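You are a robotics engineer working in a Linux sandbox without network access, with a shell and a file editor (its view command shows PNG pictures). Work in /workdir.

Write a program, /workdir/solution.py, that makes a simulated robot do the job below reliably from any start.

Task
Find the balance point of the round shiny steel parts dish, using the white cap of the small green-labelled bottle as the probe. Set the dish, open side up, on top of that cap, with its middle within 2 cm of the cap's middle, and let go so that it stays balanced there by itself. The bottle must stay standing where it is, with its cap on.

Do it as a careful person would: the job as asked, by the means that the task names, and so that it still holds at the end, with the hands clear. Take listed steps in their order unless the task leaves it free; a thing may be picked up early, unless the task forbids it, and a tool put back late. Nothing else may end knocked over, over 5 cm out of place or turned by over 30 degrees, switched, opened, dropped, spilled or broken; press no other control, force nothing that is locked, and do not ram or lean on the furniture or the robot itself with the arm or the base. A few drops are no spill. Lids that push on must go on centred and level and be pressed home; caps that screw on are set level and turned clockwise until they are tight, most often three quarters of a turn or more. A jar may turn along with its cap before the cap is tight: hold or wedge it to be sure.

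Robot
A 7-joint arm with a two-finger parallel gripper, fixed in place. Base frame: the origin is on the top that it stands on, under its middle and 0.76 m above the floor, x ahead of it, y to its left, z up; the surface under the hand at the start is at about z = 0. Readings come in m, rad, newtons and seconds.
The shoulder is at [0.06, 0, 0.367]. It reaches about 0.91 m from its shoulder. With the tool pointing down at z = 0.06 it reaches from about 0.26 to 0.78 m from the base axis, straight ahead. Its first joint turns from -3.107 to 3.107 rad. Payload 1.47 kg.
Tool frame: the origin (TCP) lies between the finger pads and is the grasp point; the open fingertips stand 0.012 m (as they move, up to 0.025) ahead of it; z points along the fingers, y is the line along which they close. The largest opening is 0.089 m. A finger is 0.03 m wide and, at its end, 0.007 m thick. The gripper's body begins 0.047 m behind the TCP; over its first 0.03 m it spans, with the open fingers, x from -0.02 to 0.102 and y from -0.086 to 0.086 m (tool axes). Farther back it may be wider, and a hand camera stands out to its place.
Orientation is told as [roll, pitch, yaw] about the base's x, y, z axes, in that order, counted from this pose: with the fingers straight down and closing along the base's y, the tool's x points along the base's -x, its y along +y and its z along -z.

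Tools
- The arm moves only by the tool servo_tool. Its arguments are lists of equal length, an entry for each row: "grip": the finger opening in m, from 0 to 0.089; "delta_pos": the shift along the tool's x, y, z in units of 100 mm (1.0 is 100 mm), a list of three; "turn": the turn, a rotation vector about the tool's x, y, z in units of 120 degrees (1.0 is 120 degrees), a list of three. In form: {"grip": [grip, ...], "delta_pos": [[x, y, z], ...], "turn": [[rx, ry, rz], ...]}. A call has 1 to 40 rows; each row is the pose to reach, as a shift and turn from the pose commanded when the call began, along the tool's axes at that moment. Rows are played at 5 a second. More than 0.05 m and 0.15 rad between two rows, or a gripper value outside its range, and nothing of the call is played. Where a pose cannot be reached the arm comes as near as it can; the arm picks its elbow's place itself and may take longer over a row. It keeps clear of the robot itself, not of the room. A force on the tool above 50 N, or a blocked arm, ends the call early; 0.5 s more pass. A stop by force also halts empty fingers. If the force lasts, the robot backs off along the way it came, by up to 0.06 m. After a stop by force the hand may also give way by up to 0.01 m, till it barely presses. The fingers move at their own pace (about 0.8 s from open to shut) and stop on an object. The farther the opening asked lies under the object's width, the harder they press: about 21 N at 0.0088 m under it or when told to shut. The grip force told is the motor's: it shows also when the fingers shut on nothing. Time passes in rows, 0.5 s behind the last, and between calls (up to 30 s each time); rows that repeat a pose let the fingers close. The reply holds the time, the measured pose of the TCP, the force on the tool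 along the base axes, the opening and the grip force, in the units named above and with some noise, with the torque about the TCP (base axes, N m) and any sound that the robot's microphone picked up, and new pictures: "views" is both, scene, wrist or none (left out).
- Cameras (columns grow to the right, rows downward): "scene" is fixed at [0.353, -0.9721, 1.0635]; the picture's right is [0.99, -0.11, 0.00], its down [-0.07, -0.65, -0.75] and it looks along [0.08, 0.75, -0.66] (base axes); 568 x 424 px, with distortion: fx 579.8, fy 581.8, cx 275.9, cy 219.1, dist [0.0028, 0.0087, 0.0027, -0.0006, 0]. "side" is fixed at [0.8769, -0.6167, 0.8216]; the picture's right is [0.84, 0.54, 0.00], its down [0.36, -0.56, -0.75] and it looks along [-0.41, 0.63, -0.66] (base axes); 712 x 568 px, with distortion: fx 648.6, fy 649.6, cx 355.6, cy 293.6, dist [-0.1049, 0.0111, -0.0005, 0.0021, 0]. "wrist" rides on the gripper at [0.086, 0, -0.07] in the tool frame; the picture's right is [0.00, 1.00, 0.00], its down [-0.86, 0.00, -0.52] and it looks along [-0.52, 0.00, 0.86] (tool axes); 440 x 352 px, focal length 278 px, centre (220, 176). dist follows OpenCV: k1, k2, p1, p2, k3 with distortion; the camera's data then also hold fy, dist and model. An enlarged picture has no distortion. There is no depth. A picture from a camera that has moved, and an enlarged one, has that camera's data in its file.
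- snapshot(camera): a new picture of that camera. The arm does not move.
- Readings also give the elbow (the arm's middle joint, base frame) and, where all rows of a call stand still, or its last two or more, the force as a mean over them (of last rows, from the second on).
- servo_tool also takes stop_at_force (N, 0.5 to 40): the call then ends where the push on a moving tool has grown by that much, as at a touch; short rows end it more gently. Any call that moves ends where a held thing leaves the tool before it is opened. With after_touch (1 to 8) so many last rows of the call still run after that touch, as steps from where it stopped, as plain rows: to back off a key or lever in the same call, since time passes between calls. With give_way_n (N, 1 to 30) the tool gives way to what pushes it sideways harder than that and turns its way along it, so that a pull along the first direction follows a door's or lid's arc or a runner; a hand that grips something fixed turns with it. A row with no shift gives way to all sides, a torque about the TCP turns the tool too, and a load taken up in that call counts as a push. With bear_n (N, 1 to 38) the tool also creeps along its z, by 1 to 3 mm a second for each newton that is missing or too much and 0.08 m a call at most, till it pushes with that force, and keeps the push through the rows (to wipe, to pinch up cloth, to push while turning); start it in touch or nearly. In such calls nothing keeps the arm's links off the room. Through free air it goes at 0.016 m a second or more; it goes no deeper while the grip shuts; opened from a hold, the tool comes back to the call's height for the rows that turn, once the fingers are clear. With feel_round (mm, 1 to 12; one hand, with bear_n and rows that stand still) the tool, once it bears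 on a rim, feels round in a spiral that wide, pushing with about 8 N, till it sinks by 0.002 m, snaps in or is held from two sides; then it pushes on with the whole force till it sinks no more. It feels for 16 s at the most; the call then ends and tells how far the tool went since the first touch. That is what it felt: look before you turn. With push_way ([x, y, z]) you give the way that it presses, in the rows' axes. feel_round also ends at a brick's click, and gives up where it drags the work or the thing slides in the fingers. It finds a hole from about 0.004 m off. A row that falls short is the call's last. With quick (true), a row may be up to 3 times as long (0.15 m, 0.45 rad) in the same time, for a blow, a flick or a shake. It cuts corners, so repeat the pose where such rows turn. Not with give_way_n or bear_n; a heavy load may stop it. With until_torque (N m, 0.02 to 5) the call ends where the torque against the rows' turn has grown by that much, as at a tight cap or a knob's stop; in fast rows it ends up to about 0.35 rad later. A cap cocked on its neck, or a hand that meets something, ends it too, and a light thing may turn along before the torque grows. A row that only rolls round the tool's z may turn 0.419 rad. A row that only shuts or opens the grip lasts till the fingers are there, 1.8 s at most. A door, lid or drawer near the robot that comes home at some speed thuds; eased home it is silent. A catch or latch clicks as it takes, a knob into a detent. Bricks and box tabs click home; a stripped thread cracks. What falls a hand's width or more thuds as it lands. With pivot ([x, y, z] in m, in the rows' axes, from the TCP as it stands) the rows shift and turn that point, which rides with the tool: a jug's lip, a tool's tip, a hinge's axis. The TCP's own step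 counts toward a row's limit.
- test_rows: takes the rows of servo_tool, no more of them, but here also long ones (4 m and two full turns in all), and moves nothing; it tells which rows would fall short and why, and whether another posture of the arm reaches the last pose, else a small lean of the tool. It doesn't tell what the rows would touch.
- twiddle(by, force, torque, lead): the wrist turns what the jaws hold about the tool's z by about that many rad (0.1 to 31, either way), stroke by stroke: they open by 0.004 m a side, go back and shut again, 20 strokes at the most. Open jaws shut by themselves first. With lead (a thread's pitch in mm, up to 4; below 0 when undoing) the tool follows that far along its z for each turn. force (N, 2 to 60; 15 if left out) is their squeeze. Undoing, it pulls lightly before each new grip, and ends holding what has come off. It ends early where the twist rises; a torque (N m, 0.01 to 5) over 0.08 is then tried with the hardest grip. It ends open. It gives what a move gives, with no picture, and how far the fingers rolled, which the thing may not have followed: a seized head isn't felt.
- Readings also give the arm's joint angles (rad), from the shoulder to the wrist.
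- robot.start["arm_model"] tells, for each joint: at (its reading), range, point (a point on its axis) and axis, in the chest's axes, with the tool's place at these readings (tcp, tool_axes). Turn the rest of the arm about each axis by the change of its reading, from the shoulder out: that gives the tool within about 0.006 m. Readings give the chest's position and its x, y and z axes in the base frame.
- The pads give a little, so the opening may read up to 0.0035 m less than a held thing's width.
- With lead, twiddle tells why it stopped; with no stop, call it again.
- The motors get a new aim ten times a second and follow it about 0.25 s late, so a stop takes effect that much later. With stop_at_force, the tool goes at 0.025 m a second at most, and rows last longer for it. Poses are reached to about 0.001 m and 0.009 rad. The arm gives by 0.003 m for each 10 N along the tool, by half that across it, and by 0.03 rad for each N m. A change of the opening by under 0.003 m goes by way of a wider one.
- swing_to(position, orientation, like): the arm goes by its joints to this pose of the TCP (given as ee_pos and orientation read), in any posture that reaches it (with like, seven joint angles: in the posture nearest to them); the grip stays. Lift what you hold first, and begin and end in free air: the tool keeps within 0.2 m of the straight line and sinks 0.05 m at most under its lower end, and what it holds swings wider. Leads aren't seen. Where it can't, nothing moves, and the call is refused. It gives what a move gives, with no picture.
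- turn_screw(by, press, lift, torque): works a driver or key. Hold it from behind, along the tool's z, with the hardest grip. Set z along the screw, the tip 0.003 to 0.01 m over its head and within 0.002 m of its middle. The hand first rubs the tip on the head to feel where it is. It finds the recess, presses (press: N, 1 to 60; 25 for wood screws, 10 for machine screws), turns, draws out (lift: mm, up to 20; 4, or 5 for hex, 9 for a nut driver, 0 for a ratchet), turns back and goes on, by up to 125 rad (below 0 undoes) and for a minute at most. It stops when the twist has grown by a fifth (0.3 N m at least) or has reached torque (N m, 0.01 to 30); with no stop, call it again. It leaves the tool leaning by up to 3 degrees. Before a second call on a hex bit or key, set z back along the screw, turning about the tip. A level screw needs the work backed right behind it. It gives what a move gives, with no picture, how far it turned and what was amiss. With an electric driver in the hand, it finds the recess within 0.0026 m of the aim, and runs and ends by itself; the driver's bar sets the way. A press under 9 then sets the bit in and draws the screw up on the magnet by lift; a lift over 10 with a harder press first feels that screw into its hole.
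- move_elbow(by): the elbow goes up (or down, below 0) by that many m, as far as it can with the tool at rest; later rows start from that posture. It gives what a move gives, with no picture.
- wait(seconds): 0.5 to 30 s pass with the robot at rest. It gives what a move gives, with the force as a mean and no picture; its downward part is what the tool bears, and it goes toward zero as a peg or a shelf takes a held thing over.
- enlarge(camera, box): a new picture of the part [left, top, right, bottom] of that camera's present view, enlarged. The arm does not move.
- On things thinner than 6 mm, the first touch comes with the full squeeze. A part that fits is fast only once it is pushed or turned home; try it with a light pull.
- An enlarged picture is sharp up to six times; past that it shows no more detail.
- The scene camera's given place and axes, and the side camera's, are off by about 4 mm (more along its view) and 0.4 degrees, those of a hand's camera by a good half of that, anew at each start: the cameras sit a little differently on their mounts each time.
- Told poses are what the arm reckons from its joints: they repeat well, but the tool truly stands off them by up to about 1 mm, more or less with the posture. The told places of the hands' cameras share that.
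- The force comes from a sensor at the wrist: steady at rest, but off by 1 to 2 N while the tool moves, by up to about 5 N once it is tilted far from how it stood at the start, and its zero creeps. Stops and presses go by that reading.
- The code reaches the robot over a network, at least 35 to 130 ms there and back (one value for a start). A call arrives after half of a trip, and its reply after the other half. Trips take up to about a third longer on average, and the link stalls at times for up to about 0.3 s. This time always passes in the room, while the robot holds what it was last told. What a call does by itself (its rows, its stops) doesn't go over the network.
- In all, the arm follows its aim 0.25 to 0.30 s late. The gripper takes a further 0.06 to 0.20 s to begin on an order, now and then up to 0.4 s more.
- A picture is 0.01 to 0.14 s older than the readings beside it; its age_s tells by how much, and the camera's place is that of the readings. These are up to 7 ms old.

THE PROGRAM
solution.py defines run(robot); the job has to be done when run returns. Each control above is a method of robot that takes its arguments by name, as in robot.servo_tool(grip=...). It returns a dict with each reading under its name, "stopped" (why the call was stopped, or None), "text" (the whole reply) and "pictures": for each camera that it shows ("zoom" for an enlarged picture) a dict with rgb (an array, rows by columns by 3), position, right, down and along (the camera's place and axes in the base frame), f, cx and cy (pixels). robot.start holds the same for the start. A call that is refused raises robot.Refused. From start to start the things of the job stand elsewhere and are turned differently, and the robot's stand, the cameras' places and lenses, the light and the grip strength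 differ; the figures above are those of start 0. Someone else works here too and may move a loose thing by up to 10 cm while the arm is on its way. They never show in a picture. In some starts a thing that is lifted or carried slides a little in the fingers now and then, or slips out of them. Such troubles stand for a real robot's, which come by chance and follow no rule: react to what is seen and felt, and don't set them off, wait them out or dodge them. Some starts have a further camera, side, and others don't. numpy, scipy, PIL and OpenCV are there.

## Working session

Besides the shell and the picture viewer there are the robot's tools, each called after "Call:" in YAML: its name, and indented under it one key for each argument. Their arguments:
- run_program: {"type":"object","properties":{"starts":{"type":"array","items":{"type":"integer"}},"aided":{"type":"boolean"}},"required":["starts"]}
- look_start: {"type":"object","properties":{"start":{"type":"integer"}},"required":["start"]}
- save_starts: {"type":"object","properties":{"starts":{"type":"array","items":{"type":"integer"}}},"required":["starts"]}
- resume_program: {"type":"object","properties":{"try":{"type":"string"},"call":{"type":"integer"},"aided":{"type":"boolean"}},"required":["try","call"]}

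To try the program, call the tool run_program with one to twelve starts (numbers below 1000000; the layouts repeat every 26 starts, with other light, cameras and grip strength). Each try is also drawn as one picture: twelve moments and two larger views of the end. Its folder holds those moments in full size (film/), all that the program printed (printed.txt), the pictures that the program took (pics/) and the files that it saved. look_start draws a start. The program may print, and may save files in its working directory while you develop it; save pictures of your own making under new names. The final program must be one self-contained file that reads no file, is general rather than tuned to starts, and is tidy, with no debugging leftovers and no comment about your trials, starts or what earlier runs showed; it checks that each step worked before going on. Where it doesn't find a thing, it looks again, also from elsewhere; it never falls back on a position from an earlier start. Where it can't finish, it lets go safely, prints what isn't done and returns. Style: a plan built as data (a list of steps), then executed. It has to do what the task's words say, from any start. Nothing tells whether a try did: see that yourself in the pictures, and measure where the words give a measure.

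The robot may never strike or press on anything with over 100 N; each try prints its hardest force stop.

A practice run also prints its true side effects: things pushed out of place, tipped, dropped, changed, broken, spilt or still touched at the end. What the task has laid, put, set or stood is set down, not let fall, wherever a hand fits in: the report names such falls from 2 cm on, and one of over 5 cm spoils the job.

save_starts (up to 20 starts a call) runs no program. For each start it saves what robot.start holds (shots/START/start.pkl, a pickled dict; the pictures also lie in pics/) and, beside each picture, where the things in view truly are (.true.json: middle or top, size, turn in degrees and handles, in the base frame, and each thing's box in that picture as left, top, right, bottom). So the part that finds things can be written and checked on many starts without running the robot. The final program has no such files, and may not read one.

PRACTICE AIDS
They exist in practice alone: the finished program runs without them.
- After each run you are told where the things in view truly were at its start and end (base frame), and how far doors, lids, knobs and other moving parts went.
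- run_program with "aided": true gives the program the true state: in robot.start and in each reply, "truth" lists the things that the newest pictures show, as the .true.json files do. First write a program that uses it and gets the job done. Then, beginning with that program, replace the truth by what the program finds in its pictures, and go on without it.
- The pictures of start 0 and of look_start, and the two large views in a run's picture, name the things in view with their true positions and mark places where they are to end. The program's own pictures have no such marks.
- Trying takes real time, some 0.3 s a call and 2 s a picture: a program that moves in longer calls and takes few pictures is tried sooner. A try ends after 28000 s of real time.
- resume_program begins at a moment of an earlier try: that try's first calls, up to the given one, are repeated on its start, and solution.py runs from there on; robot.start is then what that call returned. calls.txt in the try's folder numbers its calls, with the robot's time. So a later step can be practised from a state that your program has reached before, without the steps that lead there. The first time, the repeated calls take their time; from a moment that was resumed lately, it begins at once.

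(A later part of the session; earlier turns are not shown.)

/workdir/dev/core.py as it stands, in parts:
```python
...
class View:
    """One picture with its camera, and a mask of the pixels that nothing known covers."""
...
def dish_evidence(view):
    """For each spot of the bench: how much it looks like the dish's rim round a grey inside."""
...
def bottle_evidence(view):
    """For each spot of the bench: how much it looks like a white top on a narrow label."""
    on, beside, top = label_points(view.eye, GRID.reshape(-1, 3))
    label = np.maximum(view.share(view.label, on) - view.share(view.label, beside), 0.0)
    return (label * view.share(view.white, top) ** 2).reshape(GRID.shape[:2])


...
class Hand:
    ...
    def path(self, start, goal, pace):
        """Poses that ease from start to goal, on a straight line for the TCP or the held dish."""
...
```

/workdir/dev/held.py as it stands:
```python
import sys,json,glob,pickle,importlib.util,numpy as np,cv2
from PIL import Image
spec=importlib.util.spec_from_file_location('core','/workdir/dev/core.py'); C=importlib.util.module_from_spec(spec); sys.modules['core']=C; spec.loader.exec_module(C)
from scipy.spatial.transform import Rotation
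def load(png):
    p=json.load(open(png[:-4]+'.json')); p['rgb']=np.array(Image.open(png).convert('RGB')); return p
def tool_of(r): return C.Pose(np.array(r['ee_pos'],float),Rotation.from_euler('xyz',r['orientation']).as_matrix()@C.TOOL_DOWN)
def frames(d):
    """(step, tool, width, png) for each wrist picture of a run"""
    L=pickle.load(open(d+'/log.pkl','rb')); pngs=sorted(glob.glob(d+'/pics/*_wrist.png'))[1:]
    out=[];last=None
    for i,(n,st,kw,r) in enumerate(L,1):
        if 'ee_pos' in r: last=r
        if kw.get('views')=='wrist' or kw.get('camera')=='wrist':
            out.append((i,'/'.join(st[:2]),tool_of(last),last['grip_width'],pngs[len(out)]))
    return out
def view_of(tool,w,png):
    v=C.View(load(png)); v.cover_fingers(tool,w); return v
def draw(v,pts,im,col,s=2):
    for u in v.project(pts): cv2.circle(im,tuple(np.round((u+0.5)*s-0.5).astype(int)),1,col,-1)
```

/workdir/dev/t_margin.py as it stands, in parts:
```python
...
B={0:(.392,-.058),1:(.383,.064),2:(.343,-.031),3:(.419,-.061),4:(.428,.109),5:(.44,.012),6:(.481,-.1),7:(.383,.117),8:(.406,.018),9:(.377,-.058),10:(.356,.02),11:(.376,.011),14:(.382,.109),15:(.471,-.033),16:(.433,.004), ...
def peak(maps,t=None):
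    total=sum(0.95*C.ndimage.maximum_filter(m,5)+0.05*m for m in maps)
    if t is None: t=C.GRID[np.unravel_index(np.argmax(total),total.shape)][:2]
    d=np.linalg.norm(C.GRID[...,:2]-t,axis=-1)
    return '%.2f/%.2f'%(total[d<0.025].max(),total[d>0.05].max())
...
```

View /workdir/runs/015_start125/film.png

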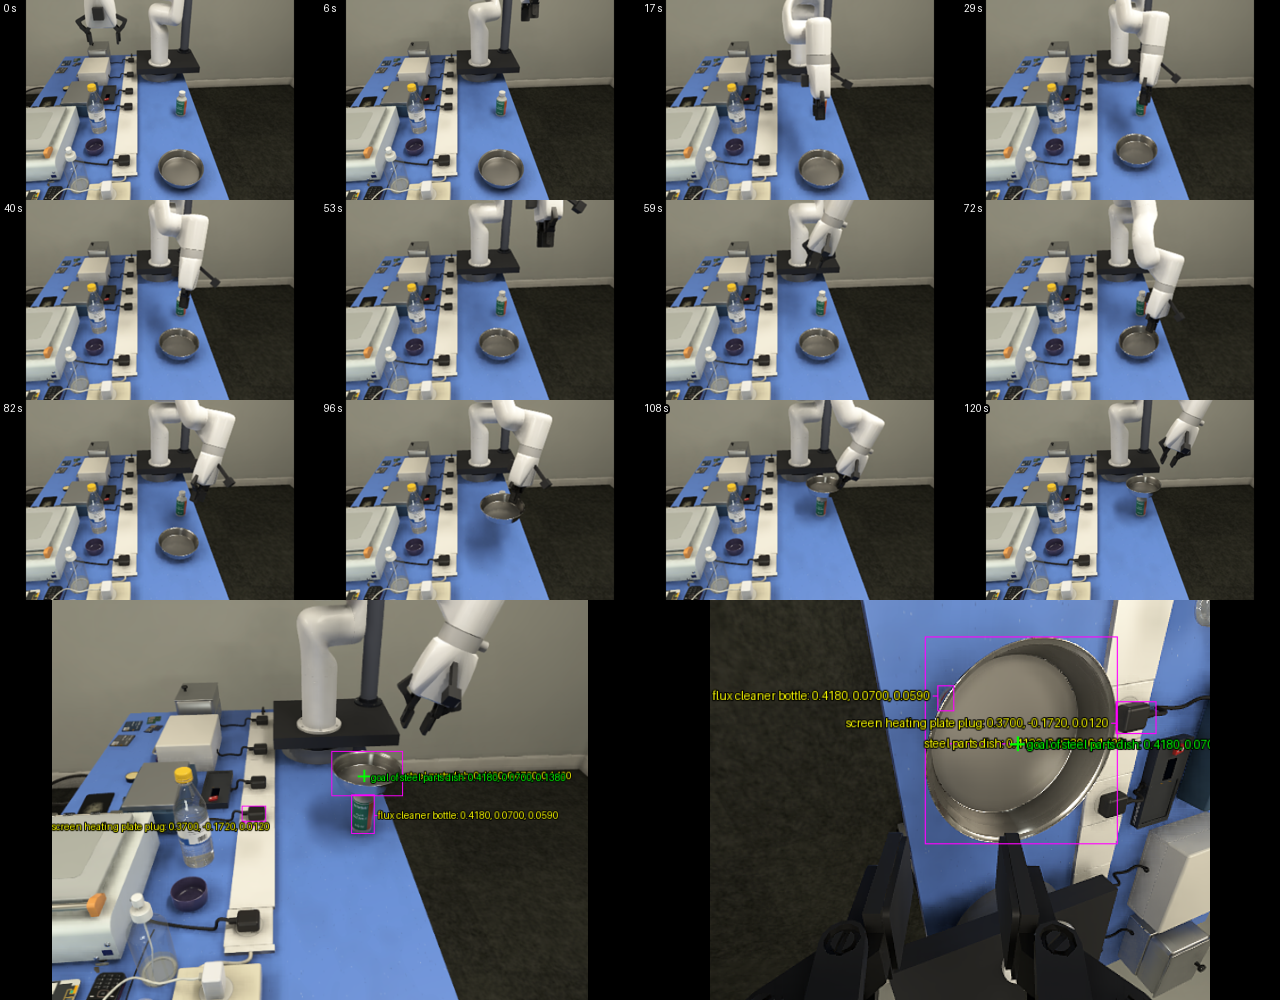

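View /workdir/runs/015_start124/film.png

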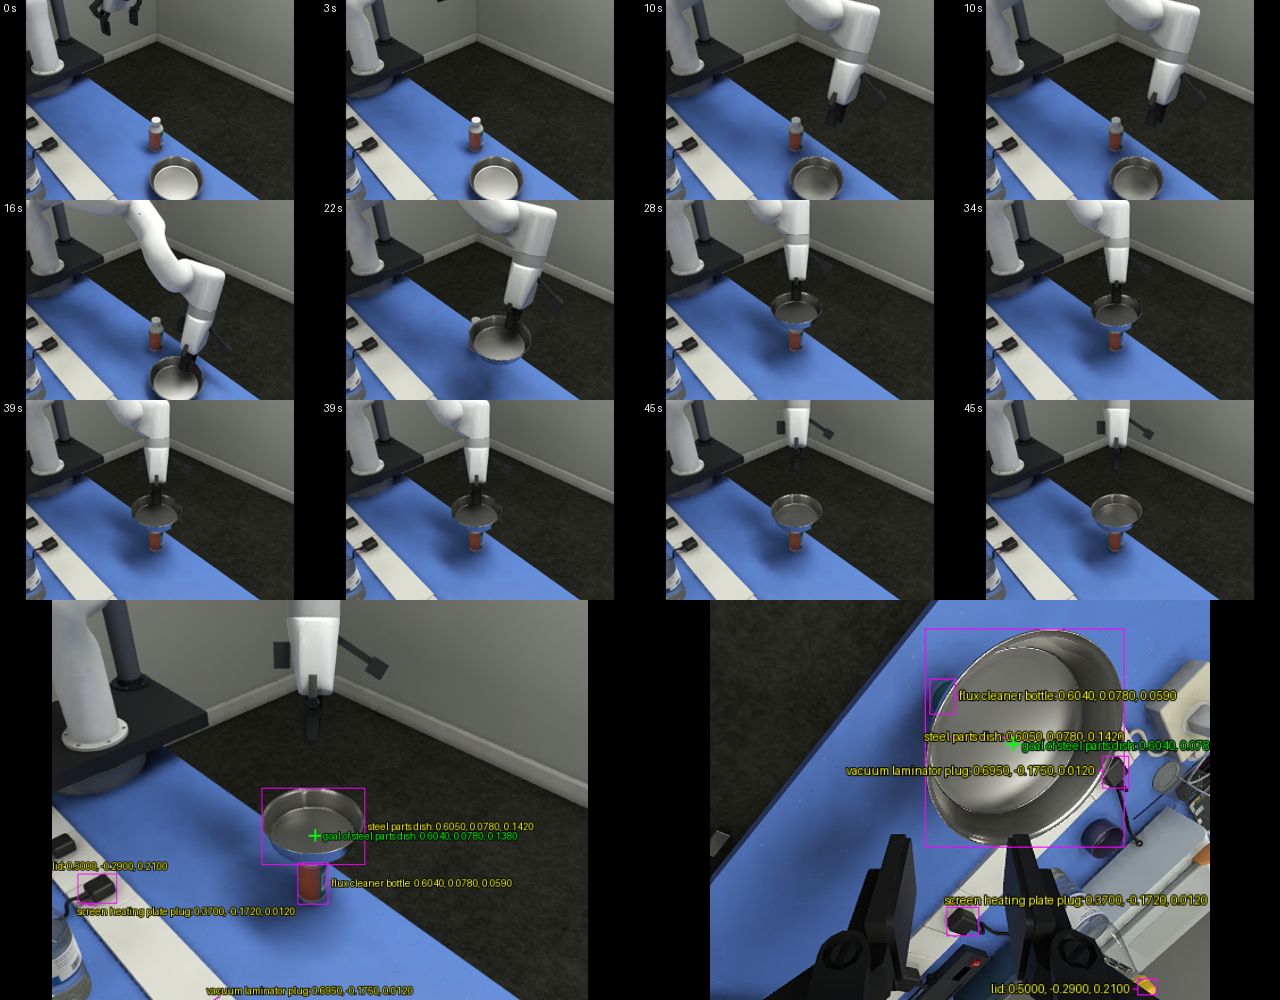

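```bash
cd /workdir && cut -c1-170 runs/015_start125/calls.txt | sed -n 1,100p
```

```text
1 1.0 s servo_tool
2 5.8 s swing_to
3 5.8 s snapshot
4 5.9 s snapshot
5 6.0 s snapshot
6 7.0 s test_rows
7 11.6 s servo_tool
8 11.6 s snapshot
9 11.9 s test_rows
10 16.7 s servo_tool
11 18.4 s servo_tool
12 18.5 s snapshot
13 20.9 s servo_tool
14 21.0 s test_rows
15 22.4 s servo_tool
16 24.1 s servo_tool
17 24.2 s snapshot
18 26.6 s servo_tool
19 26.6 s test_rows
20 28.6 s servo_tool
21 30.4 s servo_tool
22 30.4 s snapshot
23 31.7 s servo_tool
24 31.7 s snapshot
25 34.5 s servo_tool
26 34.6 s snapshot
27 36.4 s servo_tool
28 38.0 s servo_tool
29 38.0 s snapshot
30 40.4 s servo_tool
31 41.9 s servo_tool
32 43.9 s servo_tool
33 45.3 s servo_tool
34 47.3 s wait
35 47.4 s snapshot
36 49.0 s servo_tool
37 51.0 s wait
38 51.1 s snapshot
39 53.3 s servo_tool
40 53.4 s snapshot
41 53.4 s snapshot
42 53.5 s snapshot
43 54.6 s test_rows
44 59.2 s servo_tool
45 59.2 s snapshot
46 59.5 s test_rows
47 62.1 s servo_tool
48 63.8 s servo_tool
49 63.9 s snapshot
50 65.1 s servo_tool
51 65.2 s snapshot
52 68.2 s servo_tool
53 68.2 s snapshot
54 70.0 s servo_tool
55 71.6 s servo_tool
56 71.7 s snapshot
57 73.2 s servo_tool
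58 77.2 s servo_tool
59 78.7 s servo_tool
60 80.7 s servo_tool
61 82.5 s servo_tool
62 82.5 s test_rows
63 83.5 s servo_tool
64 85.2 s servo_tool
65 85.3 s snapshot
66 86.5 s servo_tool
67 86.6 s snapshot
68 89.4 s servo_tool
69 89.4 s snapshot
70 91.5 s servo_tool
71 93.0 s servo_tool
72 93.1 s snapshot
73 95.6 s servo_tool
74 95.6 s snapshot
75 98.6 s servo_tool
76 98.7 s snapshot
77 100.5 s servo_tool
78 100.5 s snapshot
79 102.0 s wait
80 106.2 s servo_tool
81 107.2 s wait
82 108.0 s servo_tool
83 109.1 s wait
84 109.1 s snapshot
85 110.9 s servo_tool
86 110.9 s snapshot
87 112.5 s servo_tool
88 112.6 s snapshot
89 114.4 s servo_tool
90 116.4 s servo_tool
91 117.7 s servo_tool
92 119.8 s wait
93 119.8 s snapshot
```

```bash
cd /workdir && for d in shots/*; do s=$(basename $d); python3 - "$d" <<'E'
import pickle,sys
r=pickle.load(open(sys.argv[1]+'/start.pkl','rb'))
if 'side' not in r['pictures']: print(sys.argv[1], list(r['pictures']))
E
done 2>&1 | head -30; echo runs without side:; for d in runs/0*; do ls $d/pics 2>/dev/null | grep -q side || echo -n "$(basename $d) "; done; echo
```

```text
runs without side:
009_start42 012_start47 013_start47 
```

```bash
cd /workdir && ls shots | wc -l; ls runs/009_start42/pics | head -5; ls runs/012_start47/pics | head -3; cat > dev/t_noside.py <<'E'
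import sys; sys.path.insert(0,'/workdir/dev')
from t_margin import *
def job2(d):
    s=int(d.split('start')[1])
    if s%26 not in B: return ''
    b=np.array(B[s%26]); F=frames(d)
    views=[view_of(*F[0][2:]), C.View(load(sorted(glob.glob(d+'/pics/*_scene.png'))[1]))]
    return '%4d D %s B %s | wrist only D %s B %s'%(s,peak([C.dish_evidence(v) for v in views]),peak([C.bottle_evidence(v) for v in views],b),peak([C.dish_evidence(views[0])]),peak([C.bottle_evidence(views[0])],b))
if __name__=='__main__':
    with Pool(2) as p:
        for o in p.map(job2,sum([sorted(glob.glob('/workdir/runs/%s_*'%a)) for a in sys.argv[1:]],[])): print(o)
E
python3 dev/t_noside.py 008 014
```

```text
40
017_wrist.json
017_wrist.png
019_wrist.json
019_wrist.png
020_wrist.json
063_wrist.json
063_wrist.png
066_wrist.json
  40 D 2.58/0.09 B 1.13/0.27 | wrist only D 1.16/0.07 B 0.32/0.16
  41 D 2.76/0.13 B 1.37/0.27 | wrist only D 1.35/0.10 B 0.82/0.16
  42 D 3.09/0.14 B 1.62/0.13 | wrist only D 1.53/0.10 B 0.66/0.06
  43 D 3.12/0.15 B 1.41/0.18 | wrist only D 1.54/0.15 B 0.55/0.09
  44 D 2.75/0.29 B 1.25/0.15 | wrist only D 1.36/0.26 B 0.61/0.04
  45 D 2.39/0.16 B 0.83/0.17 | wrist only D 1.30/0.16 B 0.49/0.04
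  46 D 2.62/0.19 B 1.15/0.22 | wrist only D 1.27/0.19 B 0.66/0.04
  47 D 2.88/0.15 B 0.92/0.20 | wrist only D 1.40/0.15 B 0.21/0.02
  48 D 2.82/0.26 B 0.78/0.13 | wrist only D 1.62/0.25 B 0.23/0.03
  49 D 3.08/0.33 B 1.00/0.11 | wrist only D 1.48/0.27 B 0.33/0.02
  50 D 2.61/0.17 B 1.24/0.23 | wrist only D 1.34/0.17 B 0.44/0.04
  51 D 2.59/0.08 B 1.13/0.13 | wrist only D 1.42/0.08 B 0.28/0.05
 104 D 2.43/0.12 B 1.15/0.12 | wrist only D 1.30/0.12 B 0.66/0.06
 105 D 2.78/0.16 B 1.27/0.10 | wrist only D 1.40/0.13 B 0.40/0.05
 106 D 2.64/0.44 B 1.12/0.22 | wrist only D 1.35/0.44 B 0.27/0.03
 107 D 2.56/0.21 B 1.45/0.28 | wrist only D 1.36/0.09 B 0.78/0.10
 108 D 2.92/0.19 B 0.75/0.24 | wrist only D 1.48/0.19 B 0.14/0.02
 109 D 2.78/0.09 B 1.41/0.18 | wrist only D 1.46/0.09 B 0.57/0.15
 110 D 2.58/0.14 B 1.59/0.19 | wrist only D 1.44/0.14 B 0.65/0.14
 111 D 2.97/0.21 B 1.48/0.14 | wrist only D 1.49/0.15 B 0.52/0.08
 112 D 2.99/0.18 B 1.48/0.16 | wrist only D 1.65/0.17 B 0.72/0.06
 113 D 2.58/0.17 B 1.04/0.17 | wrist only D 1.22/0.17 B 0.16/0.04
 114 D 2.90/0.39 B 1.39/0.17 | wrist only D 1.57/0.34 B 0.58/0.06
 115 D 2.44/0.33 B 1.60/0.25 | wrist only D 1.28/0.33 B 0.67/0.04
```

Call:
run_program:
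  starts: [128,129,260000,260001,520002,520003,780004,780005,910006,910007,26008,26009]

```text
start 128: the program ran to its end; ended at 56 s after 40 calls; force stops 0; side effects: none; picture: runs/016_start128/film.png
truly, at the start (base frame, m): steel parts dish middle [0.8, 0.015, 0.021], turned 0.0 degrees; lid middle [0.389, 0.071, 0.114], turned -36.0 degrees; lid middle [0.55, -0.29, 0.21], turned 10.0 degrees; water bottle middle [0.55, -0.29, 0.107], turned 10.0 degrees; screen heating plate plug middle [0.42, -0.172, 0.012], turned 0.0 degrees; flux cleaner bottle middle [0.389, 0.071, 0.059], turned -36.0 degrees; battery charging dock plug middle [0.28, -0.172, 0.012], turned 0.0 degrees; screen heating plate cord middle [0.418, -0.266, 0.012]; dock switch middle [0.352, -0.281, 0.023], turned to -12.0 degrees (shut -12.0, open 12.0); battery charging dock cord middle [0.281, -0.227, 0.016]; battery charging dock middle [0.285, -0.28, 0.01], turned 0.0 degrees
truly, at the end (base frame, m): steel parts dish middle [0.388, 0.07, 0.142], turned -92.0 degrees; lid middle [0.389, 0.071, 0.114], turned -36.0 degrees; flux cleaner bottle middle [0.389, 0.071, 0.059], turned -36.0 degrees; screen heating plate plug middle [0.42, -0.172, 0.012], turned 0.0 degrees; battery charging dock plug middle [0.28, -0.172, 0.012], turned 0.0 degrees
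truly, parts that move: dock switch turns from -12 (shut) to 12 (open) degrees: -12 at the start, -12 to -12 on the way, -12 at the end; spray pump slides from 0 (shut) to 6 (open) mm: -0 at the start, -0 to -0 on the way, -0 at the end
Done: the dish rests on the cap, 1 mm off its middle.

start 129: the program ran to its end; ended at 50 s after 40 calls; force stops 0; side effects: none; picture: runs/016_start129/film.png
truly, at the start (base frame, m): steel parts dish middle [0.8, 0.015, 0.021], turned 0.0 degrees; lid middle [0.545, 0.053, 0.114], turned 88.0 degrees; flux cleaner bottle middle [0.545, 0.053, 0.059], turned 88.0 degrees
truly, at the end (base frame, m): steel parts dish middle [0.544, 0.052, 0.142], turned -73.0 degrees; lid middle [0.545, 0.053, 0.114], turned 88.0 degrees; flux cleaner bottle middle [0.545, 0.053, 0.059], turned 88.0 degrees; screen heating plate plug middle [0.42, -0.172, 0.012], turned 0.0 degrees; lid middle [0.55, -0.29, 0.21], turned 10.0 degrees
truly, parts that move: spray pump slides from 0 (shut) to 6 (open) mm: -0 at the start, -0 to -0 on the way, -0 at the end
Done: the dish rests on the cap, 2 mm off its middle.

start 260000: the program ran to its end; ended at 98 s after 67 calls; force stops 0; side effects: none; picture: runs/016_start260000/film.png
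truly, at the start (base frame, m): steel parts dish middle [0.8, 0.015, 0.021], turned 0.0 degrees; lid middle [0.392, -0.058, 0.114], turned -132.0 degrees; lid middle [0.55, -0.29, 0.21], turned 10.0 degrees; screen heating plate middle [0.35, -0.405, 0.038], turned 0.0 degrees; dock switch middle [0.352, -0.281, 0.023], turned to -12.0 degrees (shut -12.0, open 12.0); battery charging dock middle [0.285, -0.28, 0.01], turned 0.0 degrees; battery charging dock cord middle [0.281, -0.227, 0.016]; battery charging dock plug middle [0.28, -0.172, 0.012], turned 0.0 degrees; screen heating plate cord middle [0.418, -0.266, 0.012]; heater dial middle [0.365, -0.484, 0.034], turned to 0.0 degrees (shut 0.0, open 216.0); water bottle middle [0.55, -0.29, 0.107], turned 10.0 degrees; glue curing box middle [0.07, -0.375, 0.043], turned 0.0 degrees; screen heating plate plug middle [0.42, -0.172, 0.012], turned 0.0 degrees; heater switch middle [0.432, -0.479, 0.033], turned to -12.0 degrees (shut -12.0, open 12.0); glue curing box cord middle [0.089, -0.25, 0.013]; flux cleaner bottle middle [0.392, -0.058, 0.059], turned -132.0 degrees
truly, at the end (base frame, m): steel parts dish middle [0.39, -0.059, 0.142], turned -106.0 degrees; lid middle [0.392, -0.058, 0.114], turned -132.0 degrees; flux cleaner bottle middle [0.392, -0.058, 0.059], turned -132.0 degrees; screen heating plate plug middle [0.42, -0.172, 0.012], turned 0.0 degrees; lid middle [0.55, -0.29, 0.21], turned 10.0 degrees; battery charging dock plug middle [0.28, -0.172, 0.012], turned 0.0 degrees; battery charging dock cord middle [0.281, -0.227, 0.016]; water bottle middle [0.55, -0.29, 0.107], turned 10.0 degrees; screen heating plate cord middle [0.418, -0.266, 0.012]; dock switch middle [0.352, -0.281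, 0.023], turned to -12.0 degrees (shut -12.0, open 12.0); battery charging dock middle [0.285, -0.28, 0.01], turned 0.0 degrees
truly, parts that move: dock switch turns from -12 (shut) to 12 (open) degrees: -12 at the start, -12 to -12 on the way, -12 at the end; heater dial turns from 0 (shut) to 216 (open) degrees: 0 at the start, 0 to 0 on the way, 0 at the end; heater switch turns from -12 (shut) to 12 (open) degrees: -12 at the start, -12 to -12 on the way, -12 at the end; spray pump slides from 0 (shut) to 6 (open) mm: -0 at the start, -0 to -0 on the way, -0 at the end
carry: the dish slipped out of the fingers
confirm: the dish is not on the cap
Done: the dish rests on the cap, 2 mm off its middle.

start 260001: the program ran to its end; ended at 64 s after 50 calls; force stops 0; side effects: none; picture: runs/016_start260001/film.png
truly, at the start (base frame, m): steel parts dish middle [0.8, 0.015, 0.021], turned 0.0 degrees; lid middle [0.383, 0.064, 0.114], turned 91.0 degrees; flux cleaner bottle middle [0.383, 0.064, 0.059], turned 91.0 degrees
truly, at the end (base frame, m): steel parts dish middle [0.384, 0.063, 0.142], turned -103.0 degrees; lid middle [0.383, 0.064, 0.114], turned 91.0 degrees; flux cleaner bottle middle [0.383, 0.064, 0.059], turned 91.0 degrees; screen heating plate plug middle [0.42, -0.172, 0.012], turned 0.0 degrees; battery charging dock plug middle [0.28, -0.172, 0.012], turned 0.0 degrees
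truly, parts that move: dock switch turns from -12 (shut) to 12 (open) degrees: -12 at the start, -12 to -12 on the way, -12 at the end; spray pump slides from 0 (shut) to 6 (open) mm: -0 at the start, -0 to -0 on the way, -0 at the end
aim: the dish has been moved
aim: the dish has been moved
Done: the dish rests on the cap, 2 mm off its middle.

start 520002: the program ran to its end; ended at 52 s after 39 calls; force stops 0; side effects: none; picture: runs/016_start520002/film.png
truly, at the start (base frame, m): steel parts dish middle [0.75, 0.015, 0.021], turned 0.0 degrees; lid middle [0.343, -0.031, 0.114], turned 34.0 degrees; flux cleaner bottle middle [0.343, -0.031, 0.059], turned 34.0 degrees; lid middle [0.5, -0.29, 0.21], turned 10.0 degrees; screen heating plate plug middle [0.37, -0.172, 0.012], turned 0.0 degrees
truly, at the end (base frame, m): steel parts dish middle [0.344, -0.031, 0.142], turned -107.0 degrees; lid middle [0.343, -0.031, 0.114], turned 34.0 degrees; flux cleaner bottle middle [0.343, -0.031, 0.059], turned 34.0 degrees; screen heating plate plug middle [0.37, -0.172, 0.012], turned 0.0 degrees; battery charging dock plug middle [0.23, -0.172, 0.012], turned 0.0 degrees; lid middle [0.5, -0.29, 0.21], turned 10.0 degrees; battery charging dock cord middle [0.231, -0.227, 0.016]; water bottle middle [0.5, -0.29, 0.107], turned 10.0 degrees; screen heating plate cord middle [0.368, -0.266, 0.012]; dock switch middle [0.302, -0.281, 0.023], turned to -12.0 degrees (shut -12.0, open 12.0); battery charging dock middle [0.235, -0.28, 0.01], turned 0.0 degrees
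truly, parts that move: dock switch turns from -12 (shut) to 12 (open) degrees: -12 at the start, -12 to -12 on the way, -12 at the end; spray pump slides from 0 (shut) to 6 (open) mm: -0 at the start, -0 to -0 on the way, -0 at the end
Done: the dish rests on the cap, 1 mm off its middle.

start 520003: the program ran to its end; ended at 98 s after 66 calls; force stops 0; side effects: none; picture: runs/016_start520003/film.png
truly, at the start (base frame, m): steel parts dish middle [0.8, 0.015, 0.021], turned 0.0 degrees; lid middle [0.419, -0.061, 0.114], turned -119.0 degrees; flux cleaner bottle middle [0.419, -0.061, 0.059], turned -119.0 degrees
truly, at the end (base frame, m): steel parts dish middle [0.419, -0.062, 0.142], turned -115.0 degrees; lid middle [0.419, -0.061, 0.114], turned -119.0 degrees; flux cleaner bottle middle [0.419, -0.061, 0.059], turned -119.0 degrees; screen heating plate plug middle [0.42, -0.172, 0.012], turned 0.0 degrees; lid middle [0.55, -0.29, 0.21], turned 10.0 degrees; battery charging dock plug middle [0.28, -0.172, 0.012], turned 0.0 degrees; water bottle middle [0.55, -0.29, 0.107], turned 10.0 degrees; screen heating plate cord middle [0.418, -0.266, 0.012]; battery charging dock cord middle [0.281, -0.227, 0.016]; dock switch middle [0.352, -0.281, 0.023], turned to -12.0 degrees (shut -12.0, open 12.0); vacuum laminator plug middle [0.745, -0.175, 0.012], turned 0.0 degrees; battery charging dock middle [0.285, -0.28, 0.01], turned 0.0 degrees
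truly, parts that move: dock switch turns from -12 (shut) to 12 (open) degrees: -12 at the start, -12 to -12 on the way, -12 at the end; spray pump slides from 0 (shut) to 6 (open) mm: -0 at the start, -0 to -0 on the way, -0 at the end
carry: the dish slipped out of the fingers
confirm: the dish is not on the cap
Done: the dish rests on the cap, 1 mm off its middle.

start 780004: the program ran to its end; ended at 55 s after 40 calls; force stops 0; side effects: none; picture: runs/016_start780004/film.png
truly, at the start (base frame, m): steel parts dish middle [0.8, 0.015, 0.021], turned 0.0 degrees; lid middle [0.428, 0.109, 0.114], turned -9.0 degrees; lid middle [0.55, -0.29, 0.21], turned 10.0 degrees; screen heating plate plug middle [0.42, -0.172, 0.012], turned 0.0 degrees; water bottle middle [0.55, -0.29, 0.107], turned 10.0 degrees; screen heating plate cord middle [0.418, -0.266, 0.012]; battery charging dock plug middle [0.28, -0.172, 0.012], turned 0.0 degrees; dock switch middle [0.352, -0.281, 0.023], turned to -12.0 degrees (shut -12.0, open 12.0); battery charging dock cord middle [0.281, -0.227, 0.016]; flux cleaner bottle middle [0.428, 0.109, 0.059], turned -9.0 degrees; battery charging dock middle [0.285, -0.28, 0.01], turned 0.0 degrees; screen heating plate middle [0.35, -0.405, 0.038], turned 0.0 degrees; screw tub middle [0.669, -0.289, 0.016], turned 0.0 degrees; vacuum laminator plug middle [0.745, -0.175, 0.012], turned 0.0 degrees; vacuum laminator cord middle [0.733, -0.289, 0.01]; heater switch middle [0.432, -0.479, 0.033], turned to -12.0 degrees (shut -12.0, open 12.0)
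truly, at the end (base frame, m): steel parts dish middle [0.429, 0.109, 0.142], turned -89.0 degrees; lid middle [0.428, 0.109, 0.114], turned -9.0 degrees; flux cleaner bottle middle [0.428, 0.109, 0.059], turned -9.0 degrees; screen heating plate plug middle [0.42, -0.172, 0.012], turned 0.0 degrees
truly, parts that move: dock switch turns from -12 (shut) to 12 (open) degrees: -12 at the start, -12 to -12 on the way, -12 at the end; heater switch turns from -12 (shut) to 12 (open) degrees: -12 at the start, -12 to -12 on the way, -12 at the end; spray pump slides from 0 (shut) to 6 (open) mm: -0 at the start, -0 to -0 on the way, -0 at the end
Done: the dish rests on the cap, 0 mm off its middle.

start 780005: the program ran to its end; ended at 57 s after 40 calls; force stops 0; side effects: none; picture: runs/016_start780005/film.png
truly, at the start (base frame, m): steel parts dish middle [0.85, 0.015, 0.021], turned 0.0 degrees; lid middle [0.44, 0.012, 0.114], turned -168.0 degrees; flux cleaner bottle middle [0.44, 0.012, 0.059], turned -168.0 degrees; screen heating plate plug middle [0.47, -0.172, 0.012], turned 0.0 degrees; lid middle [0.6, -0.29, 0.21], turned 10.0 degrees; battery charging dock plug middle [0.33, -0.172, 0.012], turned 0.0 degrees; battery charging dock cord middle [0.331, -0.227, 0.016]; water bottle middle [0.6, -0.29, 0.107], turned 10.0 degrees; screen heating plate cord middle [0.468, -0.266, 0.012]; dock switch middle [0.402, -0.281, 0.023], turned to -12.0 degrees (shut -12.0, open 12.0); battery charging dock middle [0.335, -0.28, 0.01], turned 0.0 degrees
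truly, at the end (base frame, m): steel parts dish middle [0.439, 0.011, 0.142], turned -102.0 degrees; lid middle [0.44, 0.012, 0.114], turned -168.0 degrees; flux cleaner bottle middle [0.44, 0.012, 0.059], turned -168.0 degrees; screen heating plate plug middle [0.47, -0.172, 0.012], turned 0.0 degrees; battery charging dock plug middle [0.33, -0.172, 0.012], turned 0.0 degrees; lid middle [0.6, -0.29, 0.21], turned 10.0 degrees; battery charging dock cord middle [0.331, -0.227, 0.016]; screen heating plate cord middle [0.468, -0.266, 0.012]
truly, parts that move: dock switch turns from -12 (shut) to 12 (open) degrees: -12 at the start, -12 to -12 on the way, -12 at the end; spray pump slides from 0 (shut) to 6 (open) mm: -0 at the start, -0 to -0 on the way, -0 at the end
Done: the dish rests on the cap, 1 mm off its middle.

start 910006: the program ran to its end; ended at 96 s after 72 calls; force stops 0; side effects: none; picture: runs/016_start910006/film.png
truly, at the start (base frame, m): steel parts dish middle [0.8, 0.015, 0.021], turned 0.0 degrees; lid middle [0.481, -0.1, 0.114], turned 166.0 degrees; flux cleaner bottle middle [0.481, -0.1, 0.059], turned 166.0 degrees; screen heating plate plug middle [0.42, -0.172, 0.012], turned 0.0 degrees; lid middle [0.55, -0.29, 0.21], turned 10.0 degrees; battery charging dock plug middle [0.28, -0.172, 0.012], turned 0.0 degrees; water bottle middle [0.55, -0.29, 0.107], turned 10.0 degrees; screen heating plate cord middle [0.418, -0.266, 0.012]; battery charging dock cord middle [0.281, -0.227, 0.016]
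truly, at the end (base frame, m): steel parts dish middle [0.48, -0.101, 0.142], turned -94.0 degrees; lid middle [0.481, -0.1, 0.114], turned 166.0 degrees; flux cleaner bottle middle [0.481, -0.1, 0.059], turned 166.0 degrees; lid middle [0.55, -0.29, 0.21], turned 10.0 degrees; screen heating plate plug middle [0.42, -0.172, 0.012], turned 0.0 degrees; water bottle middle [0.55, -0.29, 0.107], turned 10.0 degrees; battery charging dock plug middle [0.28, -0.172, 0.012], turned 0.0 degrees; screen heating plate cord middle [0.418, -0.266, 0.012]; battery charging dock cord middle [0.281, -0.227, 0.016]; dock switch middle [0.352, -0.281, 0.023], turned to -12.0 degrees (shut -12.0, open 12.0); vacuum laminator plug middle [0.745, -0.175, 0.012], turned 0.0 degrees; battery charging dock middle [0.285, -0.28, 0.01], turned 0.0 degrees; screw tub middle [0.669, -0.289, 0.016], turned 0.0 degrees
truly, parts that move: dock switch turns from -12 (shut) to 12 (open) degrees: -12 at the start, -12 to -12 on the way, -12 at the end; spray pump slides from 0 (shut) to 6 (open) mm: -0 at the start, -0 to -0 on the way, -0 at the end
aim: the dish has been moved
carry: the dish slipped out of the fingers
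confirm: the dish is not on the cap
Done: the dish rests on the cap, 3 mm off its middle.

start 910007: the program ran to its end; ended at 55 s after 39 calls; force stops 0; side effects: none; picture: runs/016_start910007/film.png
truly, at the start (base frame, m): steel parts dish middle [0.8, 0.015, 0.021], turned 0.0 degrees; lid middle [0.383, 0.117, 0.114], turned -93.0 degrees; lid middle [0.55, -0.29, 0.21], turned 10.0 degrees; flux cleaner bottle middle [0.383, 0.117, 0.059], turned -93.0 degrees; screen heating plate plug middle [0.42, -0.172, 0.012], turned 0.0 degrees; water bottle middle [0.55, -0.29, 0.107], turned 10.0 degrees; battery charging dock plug middle [0.28, -0.172, 0.012], turned 0.0 degrees
truly, at the end (base frame, m): steel parts dish middle [0.383, 0.116, 0.142], turned -83.0 degrees; lid middle [0.383, 0.117, 0.114], turned -93.0 degrees; flux cleaner bottle middle [0.383, 0.117, 0.059], turned -93.0 degrees
truly, parts that move: dock switch turns from -12 (shut) to 12 (open) degrees: -12 at the start, -12 to -12 on the way, -12 at the end; spray pump slides from 0 (shut) to 6 (open) mm: -0 at the start, -0 to -0 on the way, -0 at the end
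Done: the dish rests on the cap, 2 mm off its middle.

start 26008: the program ran to its end; ended at 59 s after 46 calls; force stops 0; side effects: none; picture: runs/016_start26008/film.png
truly, at the start (base frame, m): steel parts dish middle [0.75, 0.015, 0.021], turned 0.0 degrees; lid middle [0.406, 0.018, 0.114], turned -76.0 degrees
truly, at the end (base frame, m): steel parts dish middle [0.406, 0.016, 0.142], turned -99.0 degrees; lid middle [0.406, 0.018, 0.114], turned -76.0 degrees; flux cleaner bottle middle [0.406, 0.018, 0.059], turned -76.0 degrees; screen heating plate plug middle [0.37, -0.172, 0.012], turned 0.0 degrees; lid middle [0.5, -0.29, 0.21], turned 10.0 degrees; battery charging dock plug middle [0.23, -0.172, 0.012], turned 0.0 degrees; water bottle middle [0.5, -0.29, 0.107], turned 10.0 degrees
truly, parts that move: dock switch turns from -12 (shut) to 12 (open) degrees: -12 at the start, -12 to -12 on the way, -12 at the end; spray pump slides from 0 (shut) to 6 (open) mm: -0 at the start, -0 to -0 on the way, -0 at the end
aim: the dish has been moved
Done: the dish rests on the cap, 2 mm off its middle.

start 26009: the program ran to its end; ended at 63 s after 45 calls; force stops 0; side effects: none; picture: runs/016_start26009/film.png
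truly, at the start (base frame, m): steel parts dish middle [0.8, 0.015, 0.021], turned 0.0 degrees; lid middle [0.377, -0.058, 0.114], turned -175.0 degrees; flux cleaner bottle middle [0.377, -0.058, 0.059], turned -175.0 degrees; lid middle [0.55, -0.29, 0.21], turned 10.0 degrees; screen heating plate plug middle [0.42, -0.172, 0.012], turned 0.0 degrees; water bottle middle [0.55, -0.29, 0.107], turned 10.0 degrees; battery charging dock plug middle [0.28, -0.172, 0.012], turned 0.0 degrees; screen heating plate cord middle [0.418, -0.266, 0.012]; dock switch middle [0.352, -0.281, 0.023], turned to -12.0 degrees (shut -12.0, open 12.0); battery charging dock cord middle [0.281, -0.227, 0.016]; battery charging dock middle [0.285, -0.28, 0.01], turned 0.0 degrees; vacuum laminator plug middle [0.745, -0.175, 0.012], turned 0.0 degrees
truly, at the end (base frame, m): steel parts dish middle [0.378, -0.057, 0.142], turned -111.0 degrees; lid middle [0.377, -0.058, 0.114], turned -175.0 degrees; flux cleaner bottle middle [0.377, -0.058, 0.059], turned -175.0 degrees; screen heating plate plug middle [0.42, -0.172, 0.012], turned 0.0 degrees; battery charging dock plug middle [0.28, -0.172, 0.012], turned 0.0 degrees; lid middle [0.55, -0.29, 0.21], turned 10.0 degrees; battery charging dock cord middle [0.281, -0.227, 0.016]; screen heating plate cord middle [0.418, -0.266, 0.012]; water bottle middle [0.55, -0.29, 0.107], turned 10.0 degrees; dock switch middle [0.352, -0.281, 0.023], turned to -12.0 degrees (shut -12.0, open 12.0); battery charging dock middle [0.285, -0.28, 0.01], turned 0.0 degrees
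truly, parts that move: dock switch turns from -12 (shut) to 12 (open) degrees: -12 at the start, -12 to -12 on the way, -12 at the end
aim: the dish has been moved
Done: the dish rests on the cap, 1 mm off its middle.
```

View /workdir/runs/016_start910006/film.png

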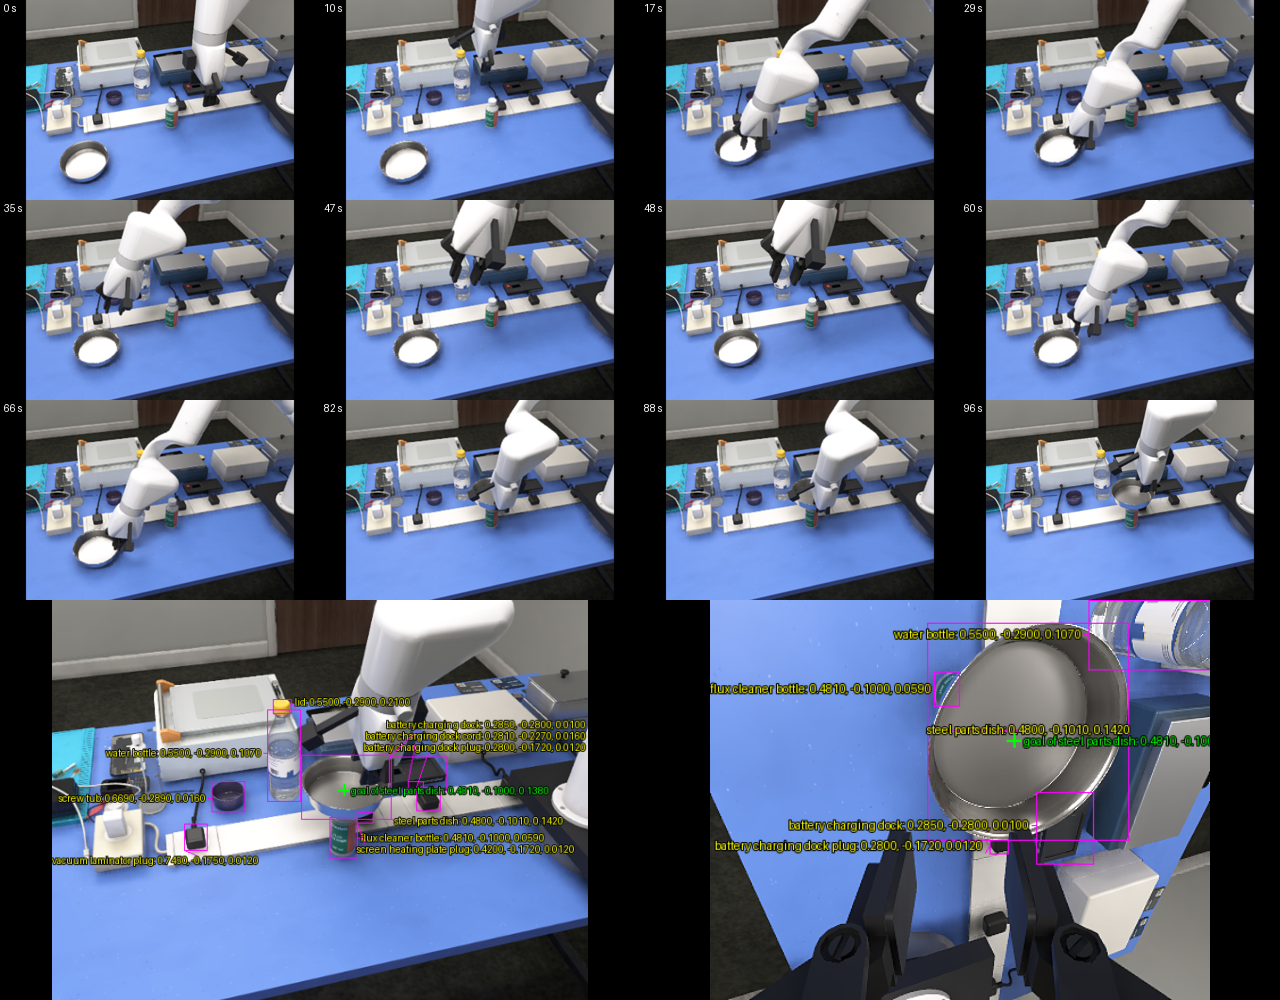

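```bash
cd /workdir && cmp dev/core.py solution.py && echo identical && grep -n "^import\|^from\|print(" solution.py && grep -c "pickle\|open(\|truth" solution.py; cat runs/015_*/printed.txt runs/016_*/printed.txt | sed 's/, [0-9] mm.*//' | sort | uniq -c; grep -l "slipped" runs/015_*/printed.txt runs/016_*/printed.txt | wc -l; grep -l "been moved" runs/015_*/printed.txt runs/016_*/printed.txt | wc -l
```

```text
identical
7:import itertools
8:from dataclasses import dataclass
9:from typing import Callable
11:import cv2
12:import numpy as np
13:from scipy import ndimage
14:from scipy.spatial.transform import Rotation
757:                print(f"Done: the dish rests on the cap, {1000 * offset:.0f} mm off its middle.")
796:            print(f"{step.name}: {trouble}")
811:            print(f"letting go: {trouble}")
812:        print(f"Not done: the dish is not balanced on the cap. Steps left: {', '.join(undone)}.")
0
     24 Done: the dish rests on the cap
     13 aim: the dish has been moved
      6 carry: the dish slipped out of the fingers
      6 confirm: the dish is not on the cap
      1 lift: the hold on the dish is poor
6
9
```

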